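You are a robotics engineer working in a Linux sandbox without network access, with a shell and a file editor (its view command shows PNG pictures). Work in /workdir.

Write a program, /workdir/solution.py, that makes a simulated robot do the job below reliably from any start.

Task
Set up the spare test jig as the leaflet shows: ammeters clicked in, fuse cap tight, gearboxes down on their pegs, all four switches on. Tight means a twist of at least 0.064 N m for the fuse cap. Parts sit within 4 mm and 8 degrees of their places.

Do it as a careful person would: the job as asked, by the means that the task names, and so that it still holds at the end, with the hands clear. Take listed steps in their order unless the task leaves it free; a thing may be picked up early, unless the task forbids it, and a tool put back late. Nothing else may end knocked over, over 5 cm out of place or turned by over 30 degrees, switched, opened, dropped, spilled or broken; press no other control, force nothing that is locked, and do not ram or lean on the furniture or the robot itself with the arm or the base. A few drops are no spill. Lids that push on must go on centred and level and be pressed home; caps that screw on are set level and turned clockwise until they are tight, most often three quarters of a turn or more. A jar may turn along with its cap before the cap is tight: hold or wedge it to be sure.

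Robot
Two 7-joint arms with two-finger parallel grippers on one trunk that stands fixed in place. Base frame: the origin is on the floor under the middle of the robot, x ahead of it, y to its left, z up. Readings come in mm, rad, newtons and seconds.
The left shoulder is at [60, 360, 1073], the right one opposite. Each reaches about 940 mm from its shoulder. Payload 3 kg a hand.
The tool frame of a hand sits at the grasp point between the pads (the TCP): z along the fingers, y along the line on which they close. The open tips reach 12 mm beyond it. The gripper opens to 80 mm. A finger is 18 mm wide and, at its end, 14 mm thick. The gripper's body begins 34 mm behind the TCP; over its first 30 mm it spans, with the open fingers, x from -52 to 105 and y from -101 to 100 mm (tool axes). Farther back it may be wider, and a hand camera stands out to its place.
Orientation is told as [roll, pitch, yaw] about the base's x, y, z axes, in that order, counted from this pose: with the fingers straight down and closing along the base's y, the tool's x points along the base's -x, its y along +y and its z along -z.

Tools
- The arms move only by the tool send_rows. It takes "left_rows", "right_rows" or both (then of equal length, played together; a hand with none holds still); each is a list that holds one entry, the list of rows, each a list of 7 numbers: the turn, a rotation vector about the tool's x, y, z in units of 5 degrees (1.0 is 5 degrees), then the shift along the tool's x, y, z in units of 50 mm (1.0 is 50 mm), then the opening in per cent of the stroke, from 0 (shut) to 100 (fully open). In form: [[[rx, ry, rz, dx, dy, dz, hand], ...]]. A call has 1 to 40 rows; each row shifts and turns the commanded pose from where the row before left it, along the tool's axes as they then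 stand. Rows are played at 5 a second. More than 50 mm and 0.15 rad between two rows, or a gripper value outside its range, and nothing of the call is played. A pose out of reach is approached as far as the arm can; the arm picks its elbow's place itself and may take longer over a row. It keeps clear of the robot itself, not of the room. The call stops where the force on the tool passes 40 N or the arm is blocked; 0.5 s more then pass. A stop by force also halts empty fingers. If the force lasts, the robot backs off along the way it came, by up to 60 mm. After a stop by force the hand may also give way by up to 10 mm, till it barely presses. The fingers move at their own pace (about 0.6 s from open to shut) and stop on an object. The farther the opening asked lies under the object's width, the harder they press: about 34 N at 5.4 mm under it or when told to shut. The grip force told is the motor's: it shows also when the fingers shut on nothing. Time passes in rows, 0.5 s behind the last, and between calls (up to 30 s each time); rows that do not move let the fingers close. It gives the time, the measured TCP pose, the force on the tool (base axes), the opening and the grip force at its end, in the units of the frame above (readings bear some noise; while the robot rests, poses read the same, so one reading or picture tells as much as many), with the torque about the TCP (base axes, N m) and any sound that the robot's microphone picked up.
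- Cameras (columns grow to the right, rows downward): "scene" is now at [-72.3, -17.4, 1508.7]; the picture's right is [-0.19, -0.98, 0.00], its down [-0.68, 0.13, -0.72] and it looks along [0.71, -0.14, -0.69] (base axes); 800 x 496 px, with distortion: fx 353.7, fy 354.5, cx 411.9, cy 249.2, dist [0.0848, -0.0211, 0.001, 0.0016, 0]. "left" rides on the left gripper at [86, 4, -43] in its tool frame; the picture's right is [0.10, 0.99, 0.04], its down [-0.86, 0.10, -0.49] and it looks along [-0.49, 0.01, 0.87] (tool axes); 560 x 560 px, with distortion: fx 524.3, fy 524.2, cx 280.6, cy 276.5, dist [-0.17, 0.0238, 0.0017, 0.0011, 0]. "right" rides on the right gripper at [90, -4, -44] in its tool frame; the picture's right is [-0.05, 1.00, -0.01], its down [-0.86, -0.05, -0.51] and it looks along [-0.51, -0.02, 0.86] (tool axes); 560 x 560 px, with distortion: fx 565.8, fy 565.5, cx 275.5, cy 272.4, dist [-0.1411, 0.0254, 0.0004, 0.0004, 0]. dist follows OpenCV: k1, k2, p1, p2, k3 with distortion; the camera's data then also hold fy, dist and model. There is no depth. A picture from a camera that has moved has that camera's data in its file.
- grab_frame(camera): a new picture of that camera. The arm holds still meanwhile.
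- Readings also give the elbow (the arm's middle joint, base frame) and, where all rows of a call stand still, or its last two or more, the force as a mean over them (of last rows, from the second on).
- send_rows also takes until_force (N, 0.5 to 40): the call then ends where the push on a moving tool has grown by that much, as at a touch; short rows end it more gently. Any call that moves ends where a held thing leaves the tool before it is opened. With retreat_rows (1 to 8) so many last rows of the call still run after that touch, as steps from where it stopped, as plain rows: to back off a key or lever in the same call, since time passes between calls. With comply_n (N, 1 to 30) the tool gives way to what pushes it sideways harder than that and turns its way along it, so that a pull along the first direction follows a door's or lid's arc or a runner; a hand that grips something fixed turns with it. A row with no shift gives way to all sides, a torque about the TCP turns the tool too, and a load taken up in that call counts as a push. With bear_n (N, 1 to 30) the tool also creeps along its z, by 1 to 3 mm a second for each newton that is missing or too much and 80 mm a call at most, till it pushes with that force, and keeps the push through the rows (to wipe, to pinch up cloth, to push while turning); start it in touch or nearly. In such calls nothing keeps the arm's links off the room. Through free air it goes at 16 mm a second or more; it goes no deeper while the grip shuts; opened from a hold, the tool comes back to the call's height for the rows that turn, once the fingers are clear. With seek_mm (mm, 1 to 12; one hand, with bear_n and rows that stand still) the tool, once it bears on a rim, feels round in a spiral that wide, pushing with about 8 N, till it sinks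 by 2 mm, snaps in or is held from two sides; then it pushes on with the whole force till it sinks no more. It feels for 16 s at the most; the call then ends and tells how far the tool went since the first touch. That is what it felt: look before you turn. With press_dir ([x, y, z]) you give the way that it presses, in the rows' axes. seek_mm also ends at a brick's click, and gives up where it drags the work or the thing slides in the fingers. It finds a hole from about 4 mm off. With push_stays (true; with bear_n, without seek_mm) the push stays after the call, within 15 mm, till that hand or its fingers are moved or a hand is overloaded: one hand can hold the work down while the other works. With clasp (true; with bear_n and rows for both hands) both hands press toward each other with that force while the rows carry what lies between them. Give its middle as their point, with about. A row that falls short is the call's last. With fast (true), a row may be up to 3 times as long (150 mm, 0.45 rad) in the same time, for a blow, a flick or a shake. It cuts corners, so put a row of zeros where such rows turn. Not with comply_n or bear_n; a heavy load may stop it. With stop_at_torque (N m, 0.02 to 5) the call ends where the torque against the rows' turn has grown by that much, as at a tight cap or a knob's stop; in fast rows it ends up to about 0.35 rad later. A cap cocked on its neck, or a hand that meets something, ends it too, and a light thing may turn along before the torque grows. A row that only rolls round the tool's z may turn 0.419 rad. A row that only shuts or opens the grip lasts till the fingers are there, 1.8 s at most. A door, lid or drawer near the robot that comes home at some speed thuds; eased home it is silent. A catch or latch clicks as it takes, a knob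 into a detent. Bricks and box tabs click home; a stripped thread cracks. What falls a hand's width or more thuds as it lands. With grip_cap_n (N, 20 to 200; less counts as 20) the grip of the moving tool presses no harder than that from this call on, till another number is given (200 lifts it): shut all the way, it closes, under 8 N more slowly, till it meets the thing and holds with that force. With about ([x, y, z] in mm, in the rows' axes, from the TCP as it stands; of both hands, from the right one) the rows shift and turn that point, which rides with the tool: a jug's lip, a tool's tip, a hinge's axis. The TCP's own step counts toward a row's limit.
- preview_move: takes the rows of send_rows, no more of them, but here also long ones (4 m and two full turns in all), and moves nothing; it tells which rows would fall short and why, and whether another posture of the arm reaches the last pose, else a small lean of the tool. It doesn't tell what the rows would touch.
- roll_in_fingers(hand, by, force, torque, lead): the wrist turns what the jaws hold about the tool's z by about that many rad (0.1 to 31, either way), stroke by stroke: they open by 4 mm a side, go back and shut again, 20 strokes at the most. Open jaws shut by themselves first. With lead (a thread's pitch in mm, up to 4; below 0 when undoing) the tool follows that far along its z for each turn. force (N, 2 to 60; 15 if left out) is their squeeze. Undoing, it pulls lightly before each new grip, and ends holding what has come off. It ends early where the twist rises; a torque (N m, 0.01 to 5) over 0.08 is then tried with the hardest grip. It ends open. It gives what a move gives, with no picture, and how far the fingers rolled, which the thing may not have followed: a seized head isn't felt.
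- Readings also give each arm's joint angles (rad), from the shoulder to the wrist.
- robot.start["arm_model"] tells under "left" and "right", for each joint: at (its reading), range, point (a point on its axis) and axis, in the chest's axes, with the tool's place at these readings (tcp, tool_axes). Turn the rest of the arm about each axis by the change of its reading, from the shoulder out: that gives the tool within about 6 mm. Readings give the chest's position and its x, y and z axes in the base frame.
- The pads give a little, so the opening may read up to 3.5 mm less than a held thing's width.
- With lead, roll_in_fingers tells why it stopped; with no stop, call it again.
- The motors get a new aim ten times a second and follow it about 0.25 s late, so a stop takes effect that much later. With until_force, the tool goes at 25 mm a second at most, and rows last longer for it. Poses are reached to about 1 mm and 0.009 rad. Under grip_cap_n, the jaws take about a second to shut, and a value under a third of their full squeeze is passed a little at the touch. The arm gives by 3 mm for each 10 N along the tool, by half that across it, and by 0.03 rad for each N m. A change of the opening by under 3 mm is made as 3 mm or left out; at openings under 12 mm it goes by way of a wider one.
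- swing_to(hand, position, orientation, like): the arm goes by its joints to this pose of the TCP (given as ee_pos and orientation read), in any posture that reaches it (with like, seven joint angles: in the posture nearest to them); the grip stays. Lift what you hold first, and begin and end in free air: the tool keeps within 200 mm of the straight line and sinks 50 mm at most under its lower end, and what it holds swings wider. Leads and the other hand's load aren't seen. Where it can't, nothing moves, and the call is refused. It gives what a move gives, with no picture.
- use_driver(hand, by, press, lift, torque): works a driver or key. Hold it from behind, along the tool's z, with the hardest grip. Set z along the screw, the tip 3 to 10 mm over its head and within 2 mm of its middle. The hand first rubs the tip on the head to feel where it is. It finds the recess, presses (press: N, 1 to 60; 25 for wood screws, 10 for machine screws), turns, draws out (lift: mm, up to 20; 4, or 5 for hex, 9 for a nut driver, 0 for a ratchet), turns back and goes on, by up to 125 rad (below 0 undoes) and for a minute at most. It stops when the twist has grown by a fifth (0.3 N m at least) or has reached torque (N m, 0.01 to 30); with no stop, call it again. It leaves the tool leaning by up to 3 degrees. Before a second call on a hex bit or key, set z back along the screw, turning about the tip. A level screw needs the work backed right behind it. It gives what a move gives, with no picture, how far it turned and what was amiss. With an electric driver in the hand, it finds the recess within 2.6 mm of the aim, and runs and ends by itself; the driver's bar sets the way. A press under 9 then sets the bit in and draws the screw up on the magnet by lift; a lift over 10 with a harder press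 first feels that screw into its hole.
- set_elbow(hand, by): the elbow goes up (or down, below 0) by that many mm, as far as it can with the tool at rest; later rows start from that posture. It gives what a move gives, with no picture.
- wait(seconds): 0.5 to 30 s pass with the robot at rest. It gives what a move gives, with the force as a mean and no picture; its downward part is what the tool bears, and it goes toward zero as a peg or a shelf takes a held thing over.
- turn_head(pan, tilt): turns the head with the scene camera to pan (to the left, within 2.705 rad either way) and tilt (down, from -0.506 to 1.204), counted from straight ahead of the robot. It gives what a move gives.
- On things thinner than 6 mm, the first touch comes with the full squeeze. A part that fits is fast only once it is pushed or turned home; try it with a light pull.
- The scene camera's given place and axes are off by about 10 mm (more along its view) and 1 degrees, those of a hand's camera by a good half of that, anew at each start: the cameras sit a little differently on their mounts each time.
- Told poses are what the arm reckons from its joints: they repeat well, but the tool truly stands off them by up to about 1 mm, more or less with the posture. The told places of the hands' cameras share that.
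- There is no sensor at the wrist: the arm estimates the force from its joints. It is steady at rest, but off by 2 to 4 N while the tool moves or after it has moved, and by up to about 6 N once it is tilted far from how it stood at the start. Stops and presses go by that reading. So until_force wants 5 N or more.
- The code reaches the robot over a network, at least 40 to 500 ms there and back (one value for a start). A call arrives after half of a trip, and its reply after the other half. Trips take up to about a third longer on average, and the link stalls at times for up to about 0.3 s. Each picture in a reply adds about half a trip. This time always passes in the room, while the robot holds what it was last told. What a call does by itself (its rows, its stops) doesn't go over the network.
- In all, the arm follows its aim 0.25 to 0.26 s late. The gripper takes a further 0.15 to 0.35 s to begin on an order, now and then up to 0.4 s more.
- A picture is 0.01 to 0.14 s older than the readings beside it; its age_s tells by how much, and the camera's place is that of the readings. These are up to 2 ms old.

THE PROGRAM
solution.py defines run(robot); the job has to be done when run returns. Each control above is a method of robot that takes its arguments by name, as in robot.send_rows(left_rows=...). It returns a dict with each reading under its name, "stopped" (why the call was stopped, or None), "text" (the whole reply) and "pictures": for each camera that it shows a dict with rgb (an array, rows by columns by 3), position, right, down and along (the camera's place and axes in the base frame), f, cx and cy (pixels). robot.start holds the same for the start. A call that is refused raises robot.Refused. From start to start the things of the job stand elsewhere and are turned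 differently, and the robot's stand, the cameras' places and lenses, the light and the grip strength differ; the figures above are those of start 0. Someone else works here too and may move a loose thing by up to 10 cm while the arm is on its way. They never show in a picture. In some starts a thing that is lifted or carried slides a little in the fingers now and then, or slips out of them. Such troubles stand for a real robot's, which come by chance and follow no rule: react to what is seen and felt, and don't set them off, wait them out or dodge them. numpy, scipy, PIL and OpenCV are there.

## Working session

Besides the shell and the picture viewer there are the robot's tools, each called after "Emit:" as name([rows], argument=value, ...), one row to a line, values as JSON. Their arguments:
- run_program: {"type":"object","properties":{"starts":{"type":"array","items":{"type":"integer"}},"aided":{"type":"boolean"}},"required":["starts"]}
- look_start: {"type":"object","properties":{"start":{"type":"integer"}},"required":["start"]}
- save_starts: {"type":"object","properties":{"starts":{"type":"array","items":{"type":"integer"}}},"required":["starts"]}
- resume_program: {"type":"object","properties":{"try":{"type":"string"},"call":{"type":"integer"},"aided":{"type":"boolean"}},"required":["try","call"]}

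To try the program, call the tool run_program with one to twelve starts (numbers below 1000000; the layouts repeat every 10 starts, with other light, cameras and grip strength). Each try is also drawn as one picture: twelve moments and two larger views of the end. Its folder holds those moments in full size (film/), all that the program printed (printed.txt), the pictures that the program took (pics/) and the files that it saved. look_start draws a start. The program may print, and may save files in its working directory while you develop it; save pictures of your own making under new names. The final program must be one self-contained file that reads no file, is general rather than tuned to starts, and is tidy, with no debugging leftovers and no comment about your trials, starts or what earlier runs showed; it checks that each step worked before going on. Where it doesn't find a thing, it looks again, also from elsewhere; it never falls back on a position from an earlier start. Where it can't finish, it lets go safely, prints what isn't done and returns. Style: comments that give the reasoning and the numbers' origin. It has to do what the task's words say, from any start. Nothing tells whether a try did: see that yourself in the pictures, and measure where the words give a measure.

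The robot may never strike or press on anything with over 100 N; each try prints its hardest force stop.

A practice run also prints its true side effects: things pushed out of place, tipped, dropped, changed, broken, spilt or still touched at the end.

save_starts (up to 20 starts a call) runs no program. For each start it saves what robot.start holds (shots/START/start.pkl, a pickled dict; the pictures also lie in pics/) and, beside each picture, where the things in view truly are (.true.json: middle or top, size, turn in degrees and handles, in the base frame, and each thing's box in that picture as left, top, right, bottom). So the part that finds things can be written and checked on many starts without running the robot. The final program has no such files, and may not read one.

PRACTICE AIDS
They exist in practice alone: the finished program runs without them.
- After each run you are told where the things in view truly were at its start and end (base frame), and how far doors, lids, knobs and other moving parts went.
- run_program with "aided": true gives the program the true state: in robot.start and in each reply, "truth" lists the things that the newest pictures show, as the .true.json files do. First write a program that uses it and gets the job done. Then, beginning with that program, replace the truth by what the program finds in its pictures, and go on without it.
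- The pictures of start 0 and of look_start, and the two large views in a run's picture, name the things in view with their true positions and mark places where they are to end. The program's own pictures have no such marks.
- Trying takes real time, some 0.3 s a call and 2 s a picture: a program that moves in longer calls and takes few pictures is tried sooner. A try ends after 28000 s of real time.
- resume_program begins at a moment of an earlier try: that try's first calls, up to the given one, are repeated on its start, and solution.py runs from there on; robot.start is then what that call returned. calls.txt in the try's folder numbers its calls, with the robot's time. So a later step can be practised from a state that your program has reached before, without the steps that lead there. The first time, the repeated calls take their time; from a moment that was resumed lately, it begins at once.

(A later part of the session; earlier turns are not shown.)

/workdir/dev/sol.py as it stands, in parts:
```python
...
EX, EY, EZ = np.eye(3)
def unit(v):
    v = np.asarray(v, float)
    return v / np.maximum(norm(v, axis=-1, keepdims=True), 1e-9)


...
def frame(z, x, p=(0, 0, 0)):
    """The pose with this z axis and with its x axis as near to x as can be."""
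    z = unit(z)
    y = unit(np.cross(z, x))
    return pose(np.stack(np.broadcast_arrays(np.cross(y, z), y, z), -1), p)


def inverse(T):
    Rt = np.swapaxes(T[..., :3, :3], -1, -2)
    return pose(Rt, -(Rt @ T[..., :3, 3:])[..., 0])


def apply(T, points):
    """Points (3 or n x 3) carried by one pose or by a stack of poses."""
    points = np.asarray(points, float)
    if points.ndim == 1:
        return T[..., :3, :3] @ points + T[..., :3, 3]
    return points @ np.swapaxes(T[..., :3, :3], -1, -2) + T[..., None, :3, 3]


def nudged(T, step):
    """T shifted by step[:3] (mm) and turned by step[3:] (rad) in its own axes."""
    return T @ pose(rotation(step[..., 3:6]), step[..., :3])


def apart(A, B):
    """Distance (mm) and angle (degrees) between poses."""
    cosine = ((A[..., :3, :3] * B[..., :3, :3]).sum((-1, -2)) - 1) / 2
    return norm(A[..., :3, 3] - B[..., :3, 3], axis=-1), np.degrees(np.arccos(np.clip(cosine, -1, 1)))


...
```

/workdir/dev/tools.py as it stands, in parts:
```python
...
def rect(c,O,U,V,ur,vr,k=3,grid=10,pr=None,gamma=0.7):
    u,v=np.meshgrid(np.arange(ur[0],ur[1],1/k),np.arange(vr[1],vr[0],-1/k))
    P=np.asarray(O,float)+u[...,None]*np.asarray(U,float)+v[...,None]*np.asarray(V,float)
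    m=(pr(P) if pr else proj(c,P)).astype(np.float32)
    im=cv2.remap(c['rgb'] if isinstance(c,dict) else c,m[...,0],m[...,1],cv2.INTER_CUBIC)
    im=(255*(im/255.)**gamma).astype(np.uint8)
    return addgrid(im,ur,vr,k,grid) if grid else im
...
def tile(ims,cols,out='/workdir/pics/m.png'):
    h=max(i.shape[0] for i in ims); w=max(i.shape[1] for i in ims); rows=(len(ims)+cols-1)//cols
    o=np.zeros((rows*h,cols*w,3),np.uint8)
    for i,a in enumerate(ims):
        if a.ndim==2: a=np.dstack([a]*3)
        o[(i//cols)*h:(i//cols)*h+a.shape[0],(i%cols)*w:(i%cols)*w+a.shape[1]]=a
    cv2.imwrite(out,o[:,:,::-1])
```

View /workdir/pics/m.png

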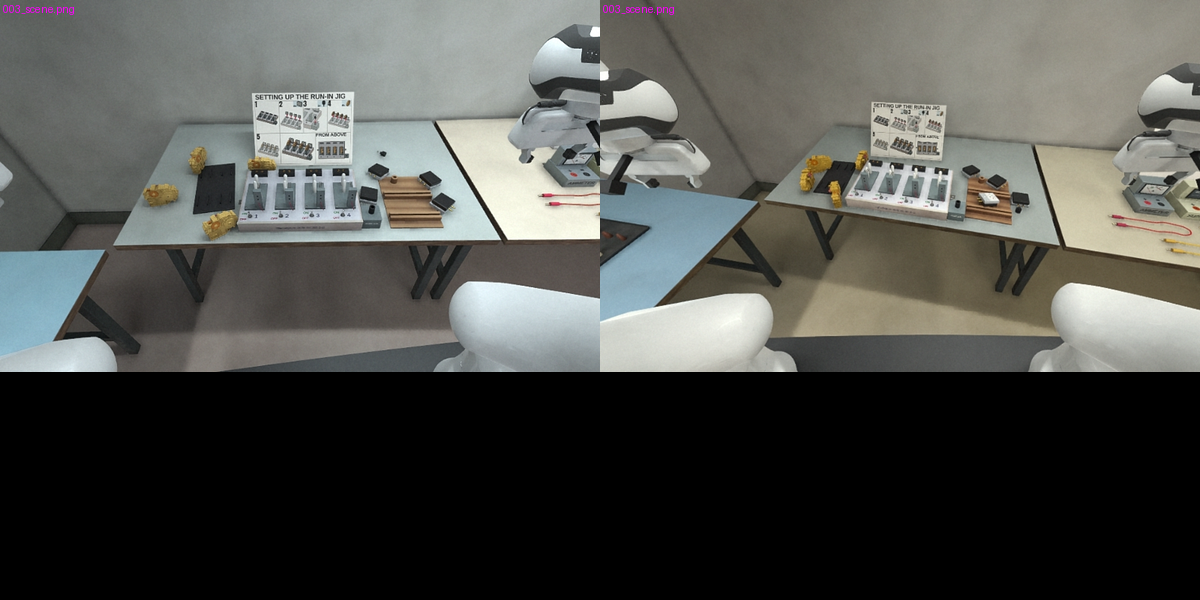

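Emit:
run_program(starts=[8], aided=true)

```text
start 8: the program ran to its end; ended at 207 s after 107 calls; force stops 0; side effects: none; picture: runs/006_start8/film.png
truly, at the start (base frame, mm): yellow gearbox middle [790.0, 478.0, 786.0], turned -85.0 degrees; yellow gearbox middle [700.0, 333.0, 786.0], turned 105.0 degrees; yellow gearbox middle [922.0, 461.0, 786.0], turned 18.0 degrees; yellow gearbox middle [940.0, 250.0, 786.0], turned -101.0 degrees; plug-in ammeter middle [678.0, -466.0, 759.0], turned 76.0 degrees; plug-in ammeter middle [664.0, -316.0, 777.0], turned -173.0 degrees; plug-in ammeter middle [791.0, -399.0, 765.0], turned 129.0 degrees; plug-in ammeter middle [876.0, -295.0, 763.0], turned 121.0 degrees; fuse cap middle [626.0, -444.0, 764.0], turned -115.0 degrees; spare jig first switch middle [682.0, 237.0, 813.0], turned to -0.0 degrees (shut 0.0, open 32.0); spare jig second switch middle [660.0, 131.0, 813.0], turned to -0.0 degrees (shut 0.0, open 32.0); meter holder middle [705.0, -338.0, 760.0], turned -103.0 degrees; spare jig third switch middle [638.0, 25.0, 813.0], turned to -0.0 degrees (shut 0.0, open 32.0)
truly, at the end (base frame, mm): yellow gearbox middle [790.0, 478.0, 786.0], turned -85.0 degrees; yellow gearbox middle [700.0, 333.0, 786.0], turned 105.0 degrees; yellow gearbox middle [922.0, 461.0, 786.0], turned 18.0 degrees; yellow gearbox middle [940.0, 250.0, 786.0], turned -101.0 degrees; plug-in ammeter middle [678.0, -466.0, 759.0], turned 76.0 degrees; plug-in ammeter middle [664.0, -316.0, 777.0], turned -173.0 degrees; plug-in ammeter middle [791.0, -399.0, 765.0], turned 129.0 degrees; plug-in ammeter middle [876.0, -295.0, 763.0], turned 121.0 degrees; fuse cap middle [626.0,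 -444.0, 764.0], turned -115.0 degrees
truly, parts that move: spare jig first switch turns from 0 (shut) to 32 (open) degrees: -0 at the start, -0 to -0 on the way, -0 at the end; spare jig second switch turns from 0 (shut) to 32 (open) degrees: -0 at the start, -0 to -0 on the way, -0 at the end; spare jig third switch turns from 0 (shut) to 32 (open) degrees: -0 at the start, -0 to -0 on the way, -0 at the end; spare jig fourth switch turns from 0 (shut) to 32 (open) degrees: -0 at the start, -0 to -0 on the way, -0 at the end
[{'name': 'yellow gearbox', 'centre': [790.0, 478.0, 786.0], 'size': [43.0, 118.0, 86.0], 'yaw': -85.0, 'tilt': 0, 'foot_top_z': [744.0, 829.0]}, {'name': 'yellow gearbox', 'centre': [700.0, 333.0, 786.0], 'size': [43.0, 118.0, 86.0], 'yaw': 105.0, 'tilt': 0, 'foot_top_z': [744.0, 829.0]}, {'name': 
[{'name': 'yellow gearbox', 'centre': [790.0, 478.0, 786.0], 'size': [43.0, 118.0, 86.0], 'yaw': -85.0, 'tilt': 0, 'foot_top_z': [744.0, 829.0]}, {'name': 'yellow gearbox', 'centre': [700.0, 333.0, 78
```

```bash
cd /workdir && awk 'NR%5==0' runs/006_start8/log.txt; grep -c refused runs/006_start8/log.txt; grep refused runs/006_start8/log.txt | head -3; cd dev; python3 - <<'E'
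from tools import *
D=pickle.load(open('../runs/006_start8/data.pkl','rb'))['data']
ims=[]
for i,d in enumerate(D):
    a=cv2.resize(d['pic']['rgb'][::-1,::-1],(200,200),interpolation=cv2.INTER_AREA); cv2.putText(a,str(i),(80,14),0,0.5,(255,0,255),1); ims.append(a)
tile(ims,9)
E
```

```text
right c 2.7 err [0.5  0.17] dq [ 0.  0. -0. -0.  0.  0. -0.] dt 3.5 real 1.8 None
right c 1.9 err [0.25 0.18] dq [ 0.07 -0.   -0.07 -0.    0.02  0.   -0.02] dt 3.4 real 1.9 None
right c 2.0 err [0.12 0.03] dq [-0.02  0.    0.02 -0.   -0.01 -0.    0.01] dt 4.6 real 2.3 None
right c 1.6 err [0.67 0.13] dq [-0.02 -0.    0.02 -0.   -0.01  0.    0.  ] dt 3.0 real 1.6 None
right c 1.6 err [0.43 0.24] dq [ 0.02  0.   -0.03  0.    0.02 -0.   -0.01] dt 3.0 real 1.5 None
right c 1.8 err [0.4  0.19] dq [-0.02 -0.    0.02 -0.   -0.01 -0.    0.  ] dt 3.1 real 1.7 None
right c 2.2 err [0.37 0.31] dq [-0.02  0.    0.02  0.    0.01 -0.   -0.01] dt 4.1 real 2.2 None
left c 7.5 err [0.97 0.25] dq [-0.03  0.    0.07 -0.01 -0.06  0.    0.02] dt 3.4 real 1.6 None
left c 1.5 err [0.45 0.11] dq [-0.02  0.    0.03  0.   -0.02 -0.    0.01] dt 2.9 real 1.7 None
left c 1.8 err [0.85 0.17] dq [ 0.03  0.   -0.03 -0.    0.01  0.   -0.01] dt 3.7 real 1.8 None
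left c 1.9 err [0.88 0.23] dq [ 0.02 -0.   -0.01 -0.   -0.01  0.    0.01] dt 3.5 real 1.7 None
0
```

View /workdir/pics/m.png

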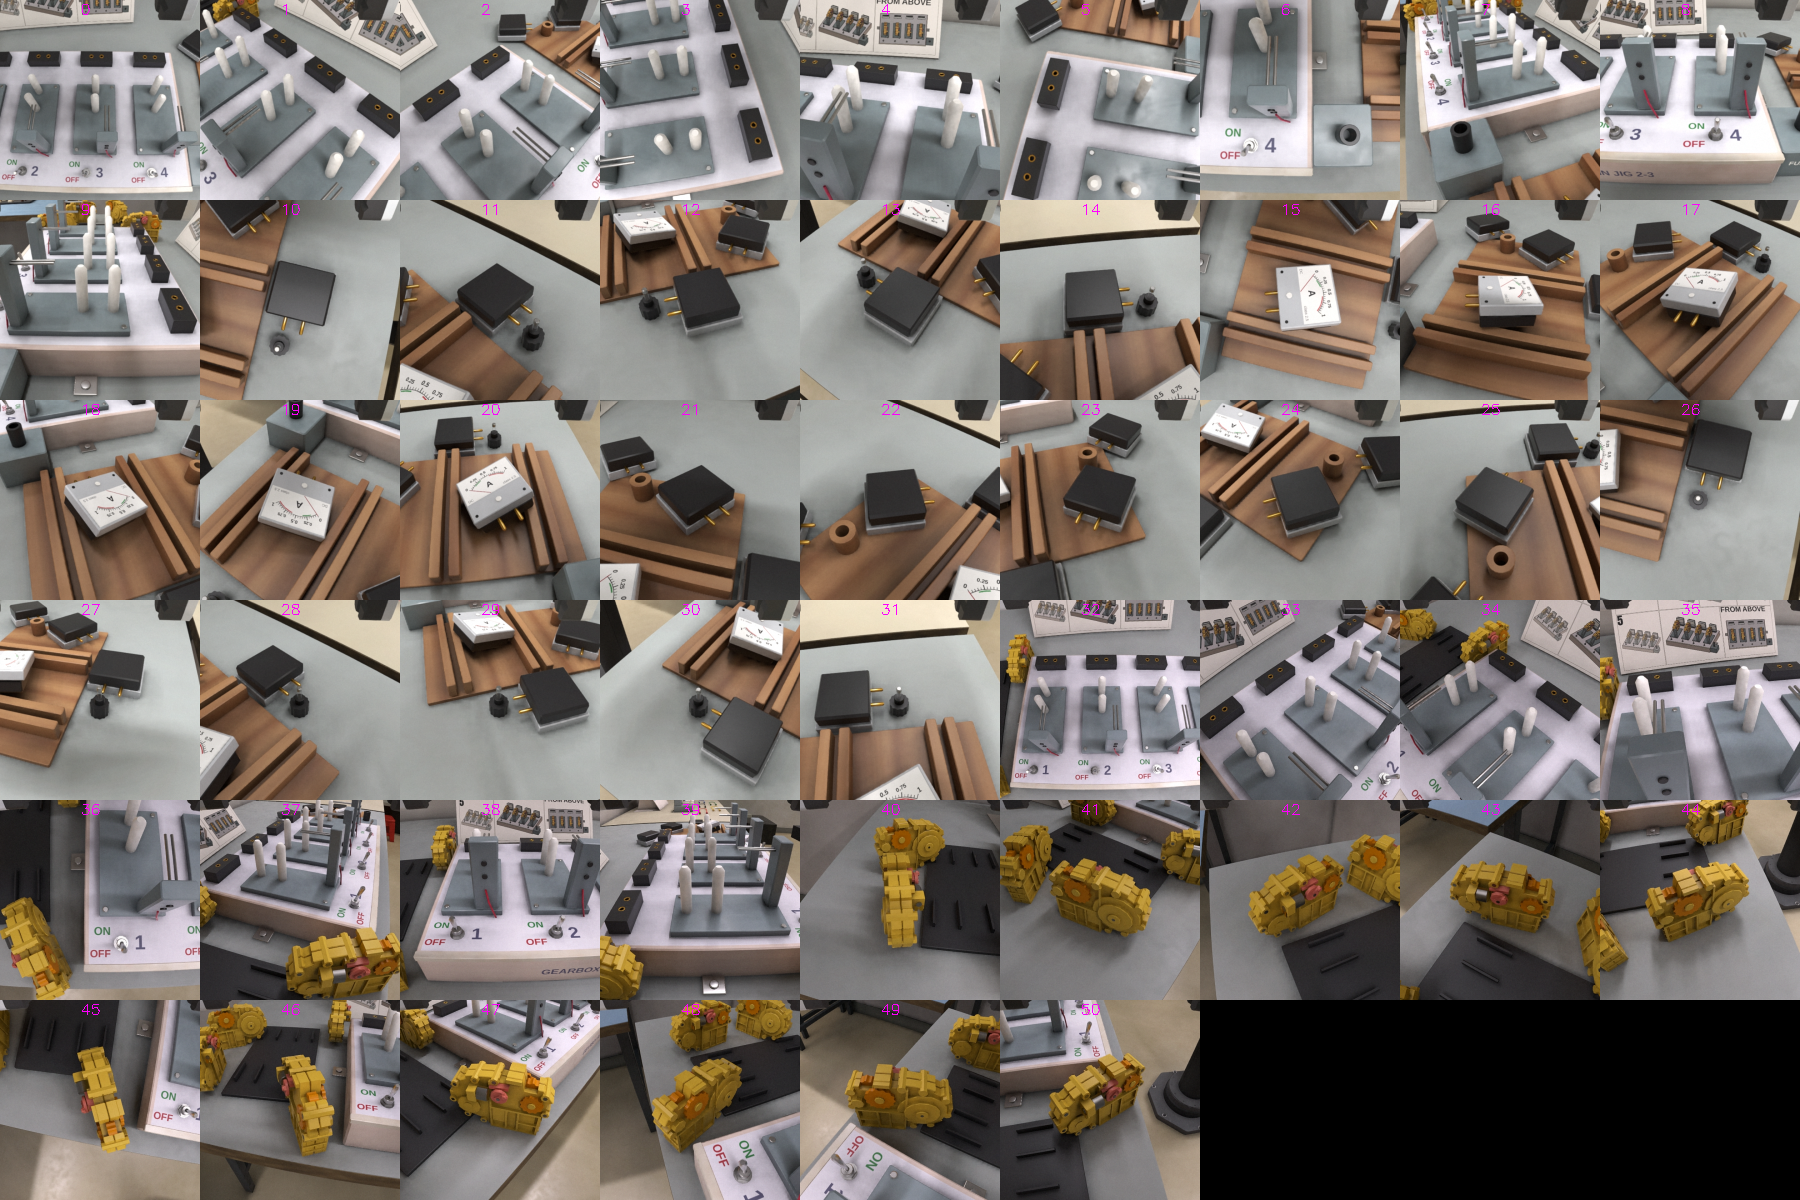

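```bash
cd /workdir
cat > dev/ba.py <<'E'
from tools import *
from sol import *
from scipy.sparse import lil_matrix
D=pickle.load(open('../runs/006_start8/data.pkl','rb'))['data']
def cam(c): return frame(c['along'],c['right'],c['position'])
def und(c,uv): return cv2.undistortPointsIter(np.array(uv,float).reshape(-1,1,2),np.array([[c['f'],0,c['cx']],[0,c['fy'],c['cy']],[0,0,1]]),c['dist'],None,None,(3,30,1e-6))[:,0]
sift=cv2.SIFT_create(2500,contrastThreshold=0.015)
for d in D:
    d['C']=cam(d['pic']); k,f=sift.detectAndCompute(cv2.cvtColor(d['pic']['rgb'],cv2.COLOR_RGB2GRAY),None)
    d['xy']=und(d['pic'],[np.array(a.pt)-0.25 for a in k]); d['f']=np.sqrt(f/f.sum(1,keepdims=True))
def tri(Cs,xys):
    A=0;b=0
    for C,xy in zip(Cs,xys):
        r=unit(C[:3,:3]@[*xy,1]); M=np.eye(3)-np.outer(r,r); A=A+M; b=b+M@C[:3,3]
    return np.linalg.solve(A,b)
def pr(C,P): Q=apply(inverse(C),P); return Q[...,:2]/Q[...,2:]
pts=[];obs=[]
bf=cv2.BFMatcher()
for i in range(len(D)):
    for j in range(i):
        a,b=D[i],D[j]
        if a['hand']!=b['hand'] or apart(a['C'],b['C'])[0]>260: continue
        n=0
        for m,m2 in sorted(bf.knnMatch(a['f'],b['f'],2),key=lambda m:m[0].distance):
            if m.distance<0.75*m2.distance and n<12:
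                x,y=a['xy'][m.queryIdx],b['xy'][m.trainIdx]; P=tri([a['C'],b['C']],[x,y])
                if 730<P[2]<1000 and norm(pr(a['C'],P)-x)<0.03 and norm(pr(b['C'],P)-y)<0.03 and norm(x-y)>0.01 and norm(P-a['C'][:3,3])>150:
                    obs+=[(i,len(pts),*x),(j,len(pts),*y)]; pts.append(P); n+=1
# rings
rings=[]
for i,d in enumerate(D):
    if d['tag']!='jig': continue
    im=cv2.GaussianBlur(d['pic']['rgb'].astype(np.float32),(0,0),0.7); y=im[...,0]-im[...,2]
    n,l,s,c=cv2.connectedComponentsWithStats((y>25).astype(np.uint8))
    for k in range(1,n):
        if not 25<s[k,4]<500 or max(s[k,2:4])>32 or min(s[k,:2])<4 or max(s[k,:2]+s[k,2:4])>556: continue
        m=(l==k).astype(np.uint8); hull=cv2.convexHull(cv2.findNonZero(m)); h=cv2.fillConvexPoly(m.copy(),hull,1)
        if h.sum()<1.15*m.sum(): continue
        ring=cv2.dilate(h,np.ones((7,7)))-cv2.dilate(h,np.ones((3,3)))
        if np.percentile(im[ring>0].max(1),80)>95: continue
        xy=und(d['pic'],cv2.findNonZero(h)[:,0].mean(0))[0]; r=d['C'][:3,:3]@[*xy,1]; P=d['C'][:3,3]+r*(808-d['C'][2,3])/r[2]
        rings.append((i,xy,P))
obs=np.array(obs); pts=np.array(pts); print(len(pts),len(rings))
Cs=np.array([d['C'] for d in D]); hi=np.array([d['hand']=='left' for d in D]).astype(int)
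def solve(obs,pts,w,x0=None,perview=0.4):
    vi=obs[:,0].astype(int); pi=obs[:,1].astype(int); N=len(D)
    def cams(x): return nudged(nudged(Cs,x[:12].reshape(2,6)[hi]*[1,1,1,.003,.003,.003]),x[12:12+6*N].reshape(N,6)*[1,1,1,.003,.003,.003])
    def res(x):
        P=x[12+6*N:].reshape(-1,3); I=inverse(cams(x))[vi]; Q=(I[:,:3,:3]@P[pi][...,None])[...,0]+I[:,:3,3]
        r=(Q[:,:2]/Q[:,2:]-obs[:,2:])*550
        return np.r_[(r*w[:,None]).ravel(),x[:12]/20,x[12:12+6*N]/perview]
    x=np.r_[np.zeros(12+6*N) if x0 is None else x0[:12+6*N],pts.ravel()]
    S=lil_matrix((2*len(obs)+12+6*N,len(x)))
    for k,(v,p) in enumerate(zip(vi,pi)):
        S[2*k:2*k+2,6*hi[v]:6*hi[v]+6]=1;S[2*k:2*k+2,12+6*v:18+6*v]=1;S[2*k:2*k+2,12+6*N+3*p:15+6*N+3*p]=1
    for k in range(12+6*N): S[2*len(obs)+k,k]=1
    from scipy.optimize._numdiff import approx_derivative,group_columns
    from scipy.sparse.linalg import spsolve; from scipy.sparse import identity
    S=S.tocsr(); g=group_columns(S); w0=w.copy()
    for sc in(8,5,3,2,1.5,1,1,1,1,1):
        w=np.ones(len(obs)); e=norm(res(x)[:2*len(obs)].reshape(-1,2),axis=1); w=w0/(1+(e/sc)**2)
        J=approx_derivative(res,x,sparsity=(S,g),method='2-point',abs_step=1e-4); x=x-spsolve((J.T@J+1e-4*identity(len(x))).tocsc(),J.T@res(x))
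    print('hand-eye',x[:12].reshape(2,6),'median px',np.median(e),'ring px',np.median(e[w0>1]) if (w0>1).any() else 0,'perview',x[12:12+6*N].reshape(N,6).std(0))
    return x,cams(x)
x,C=solve(obs,pts,np.ones(len(obs)),perview=0.15)
groups=[]
for i,xy,_ in rings:
    r=C[i][:3,:3]@[*xy,1]; P=C[i][:3,3]+r*(808-C[i][2,3])/r[2]
    for g in groups:
        if norm(g[0][2]-P)<9: g.append((i,xy,P)); break
    else: groups.append([(i,xy,P)])
groups=[g for g in groups if len(g)>=3]; n0=len(pts); o0=len(obs)
for g in groups:
    obs=np.r_[obs,[(i,len(pts),*xy) for i,xy,_ in g]]; pts=np.r_[pts,[g[0][2]]]
x,C=solve(obs,pts,np.r_[np.ones(o0),3*np.ones(len(obs)-o0)],x,perview=0.15)
P=x[12+6*len(D):].reshape(-1,3)[n0:]; P=P[np.argsort(-P[:,1])]; print(P, norm(np.diff(P,axis=0),axis=1))
for d,c in zip(D,C):
    p=d['pic']; p['position'],p['right'],p['down'],p['along']=c[:3,3],c[:3,0],c[:3,1],c[:3,2]
pickle.dump(dict(pics=[d['pic'] for d in D],rings=P),open('ba8.pkl','wb'))
E
cd dev; time python3 ba.py
```

```text
2362 14
hand-eye [[-2.03  2.31 -2.4  -2.77 -1.25 -0.85]
 [ 1.35 -5.5   9.84  3.65  0.13  1.84]] median px 0.14473230078307028 ring px 0 perview [0.06 0.05 0.03 0.05 0.05 0.02]
hand-eye [[-2.04  2.3  -2.38 -2.75 -1.24 -0.84]
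 [ 1.35 -5.52  9.82  3.6   0.14  1.84]] median px 0.147146661983356 ring px 0.19733545243372305 perview [0.06 0.05 0.03 0.05 0.05 0.02]
[[ 831.02 -149.35  812.  ]] []
real	1m33.961s
user	1m37.184s
sys	0m6.438s
```

```bash
cd /workdir/dev && cat > j8.py <<'E'
from tools import *
from sol import *
PICS=pickle.load(open('/workdir/dev/ba8.pkl','rb'))['pics']
S=1.083; X=unit([619-685.5,-81-237,0]); Y=np.cross(EZ,X); O=np.array([619,-81,743.7])
def R(i,plane,at,ur,vr,k=3,O=O,X=X,Y=Y,Z=EZ,**kw):
    U,V,N={'z':(X,Y,Z),'y':(X,Z,Y),'x':(Y,Z,X)}[plane]
    return rect(PICS[i],O+N*at*S,U*S,V*S,ur,vr,k,**kw)
E
python3 - <<'E'
from j8 import *
a=R(0,'z',42,(-130,130),(-30,230),3.3,gamma=1)
b=R(6,'z',42,(-50,130),(-30,130),5,gamma=1)
c=R(9,'x',8,(-30,230),(0,150),3.3,gamma=1)
d=R(8,'y',35,(-100,80),(0,150),3.3,gamma=1)
tile([a,b,c,d],2)
im=cv2.imread('/workdir/pics/m.png'); cv2.imwrite('/workdir/pics/m.png',im[:1360])
E
```

```text
(no output)
```

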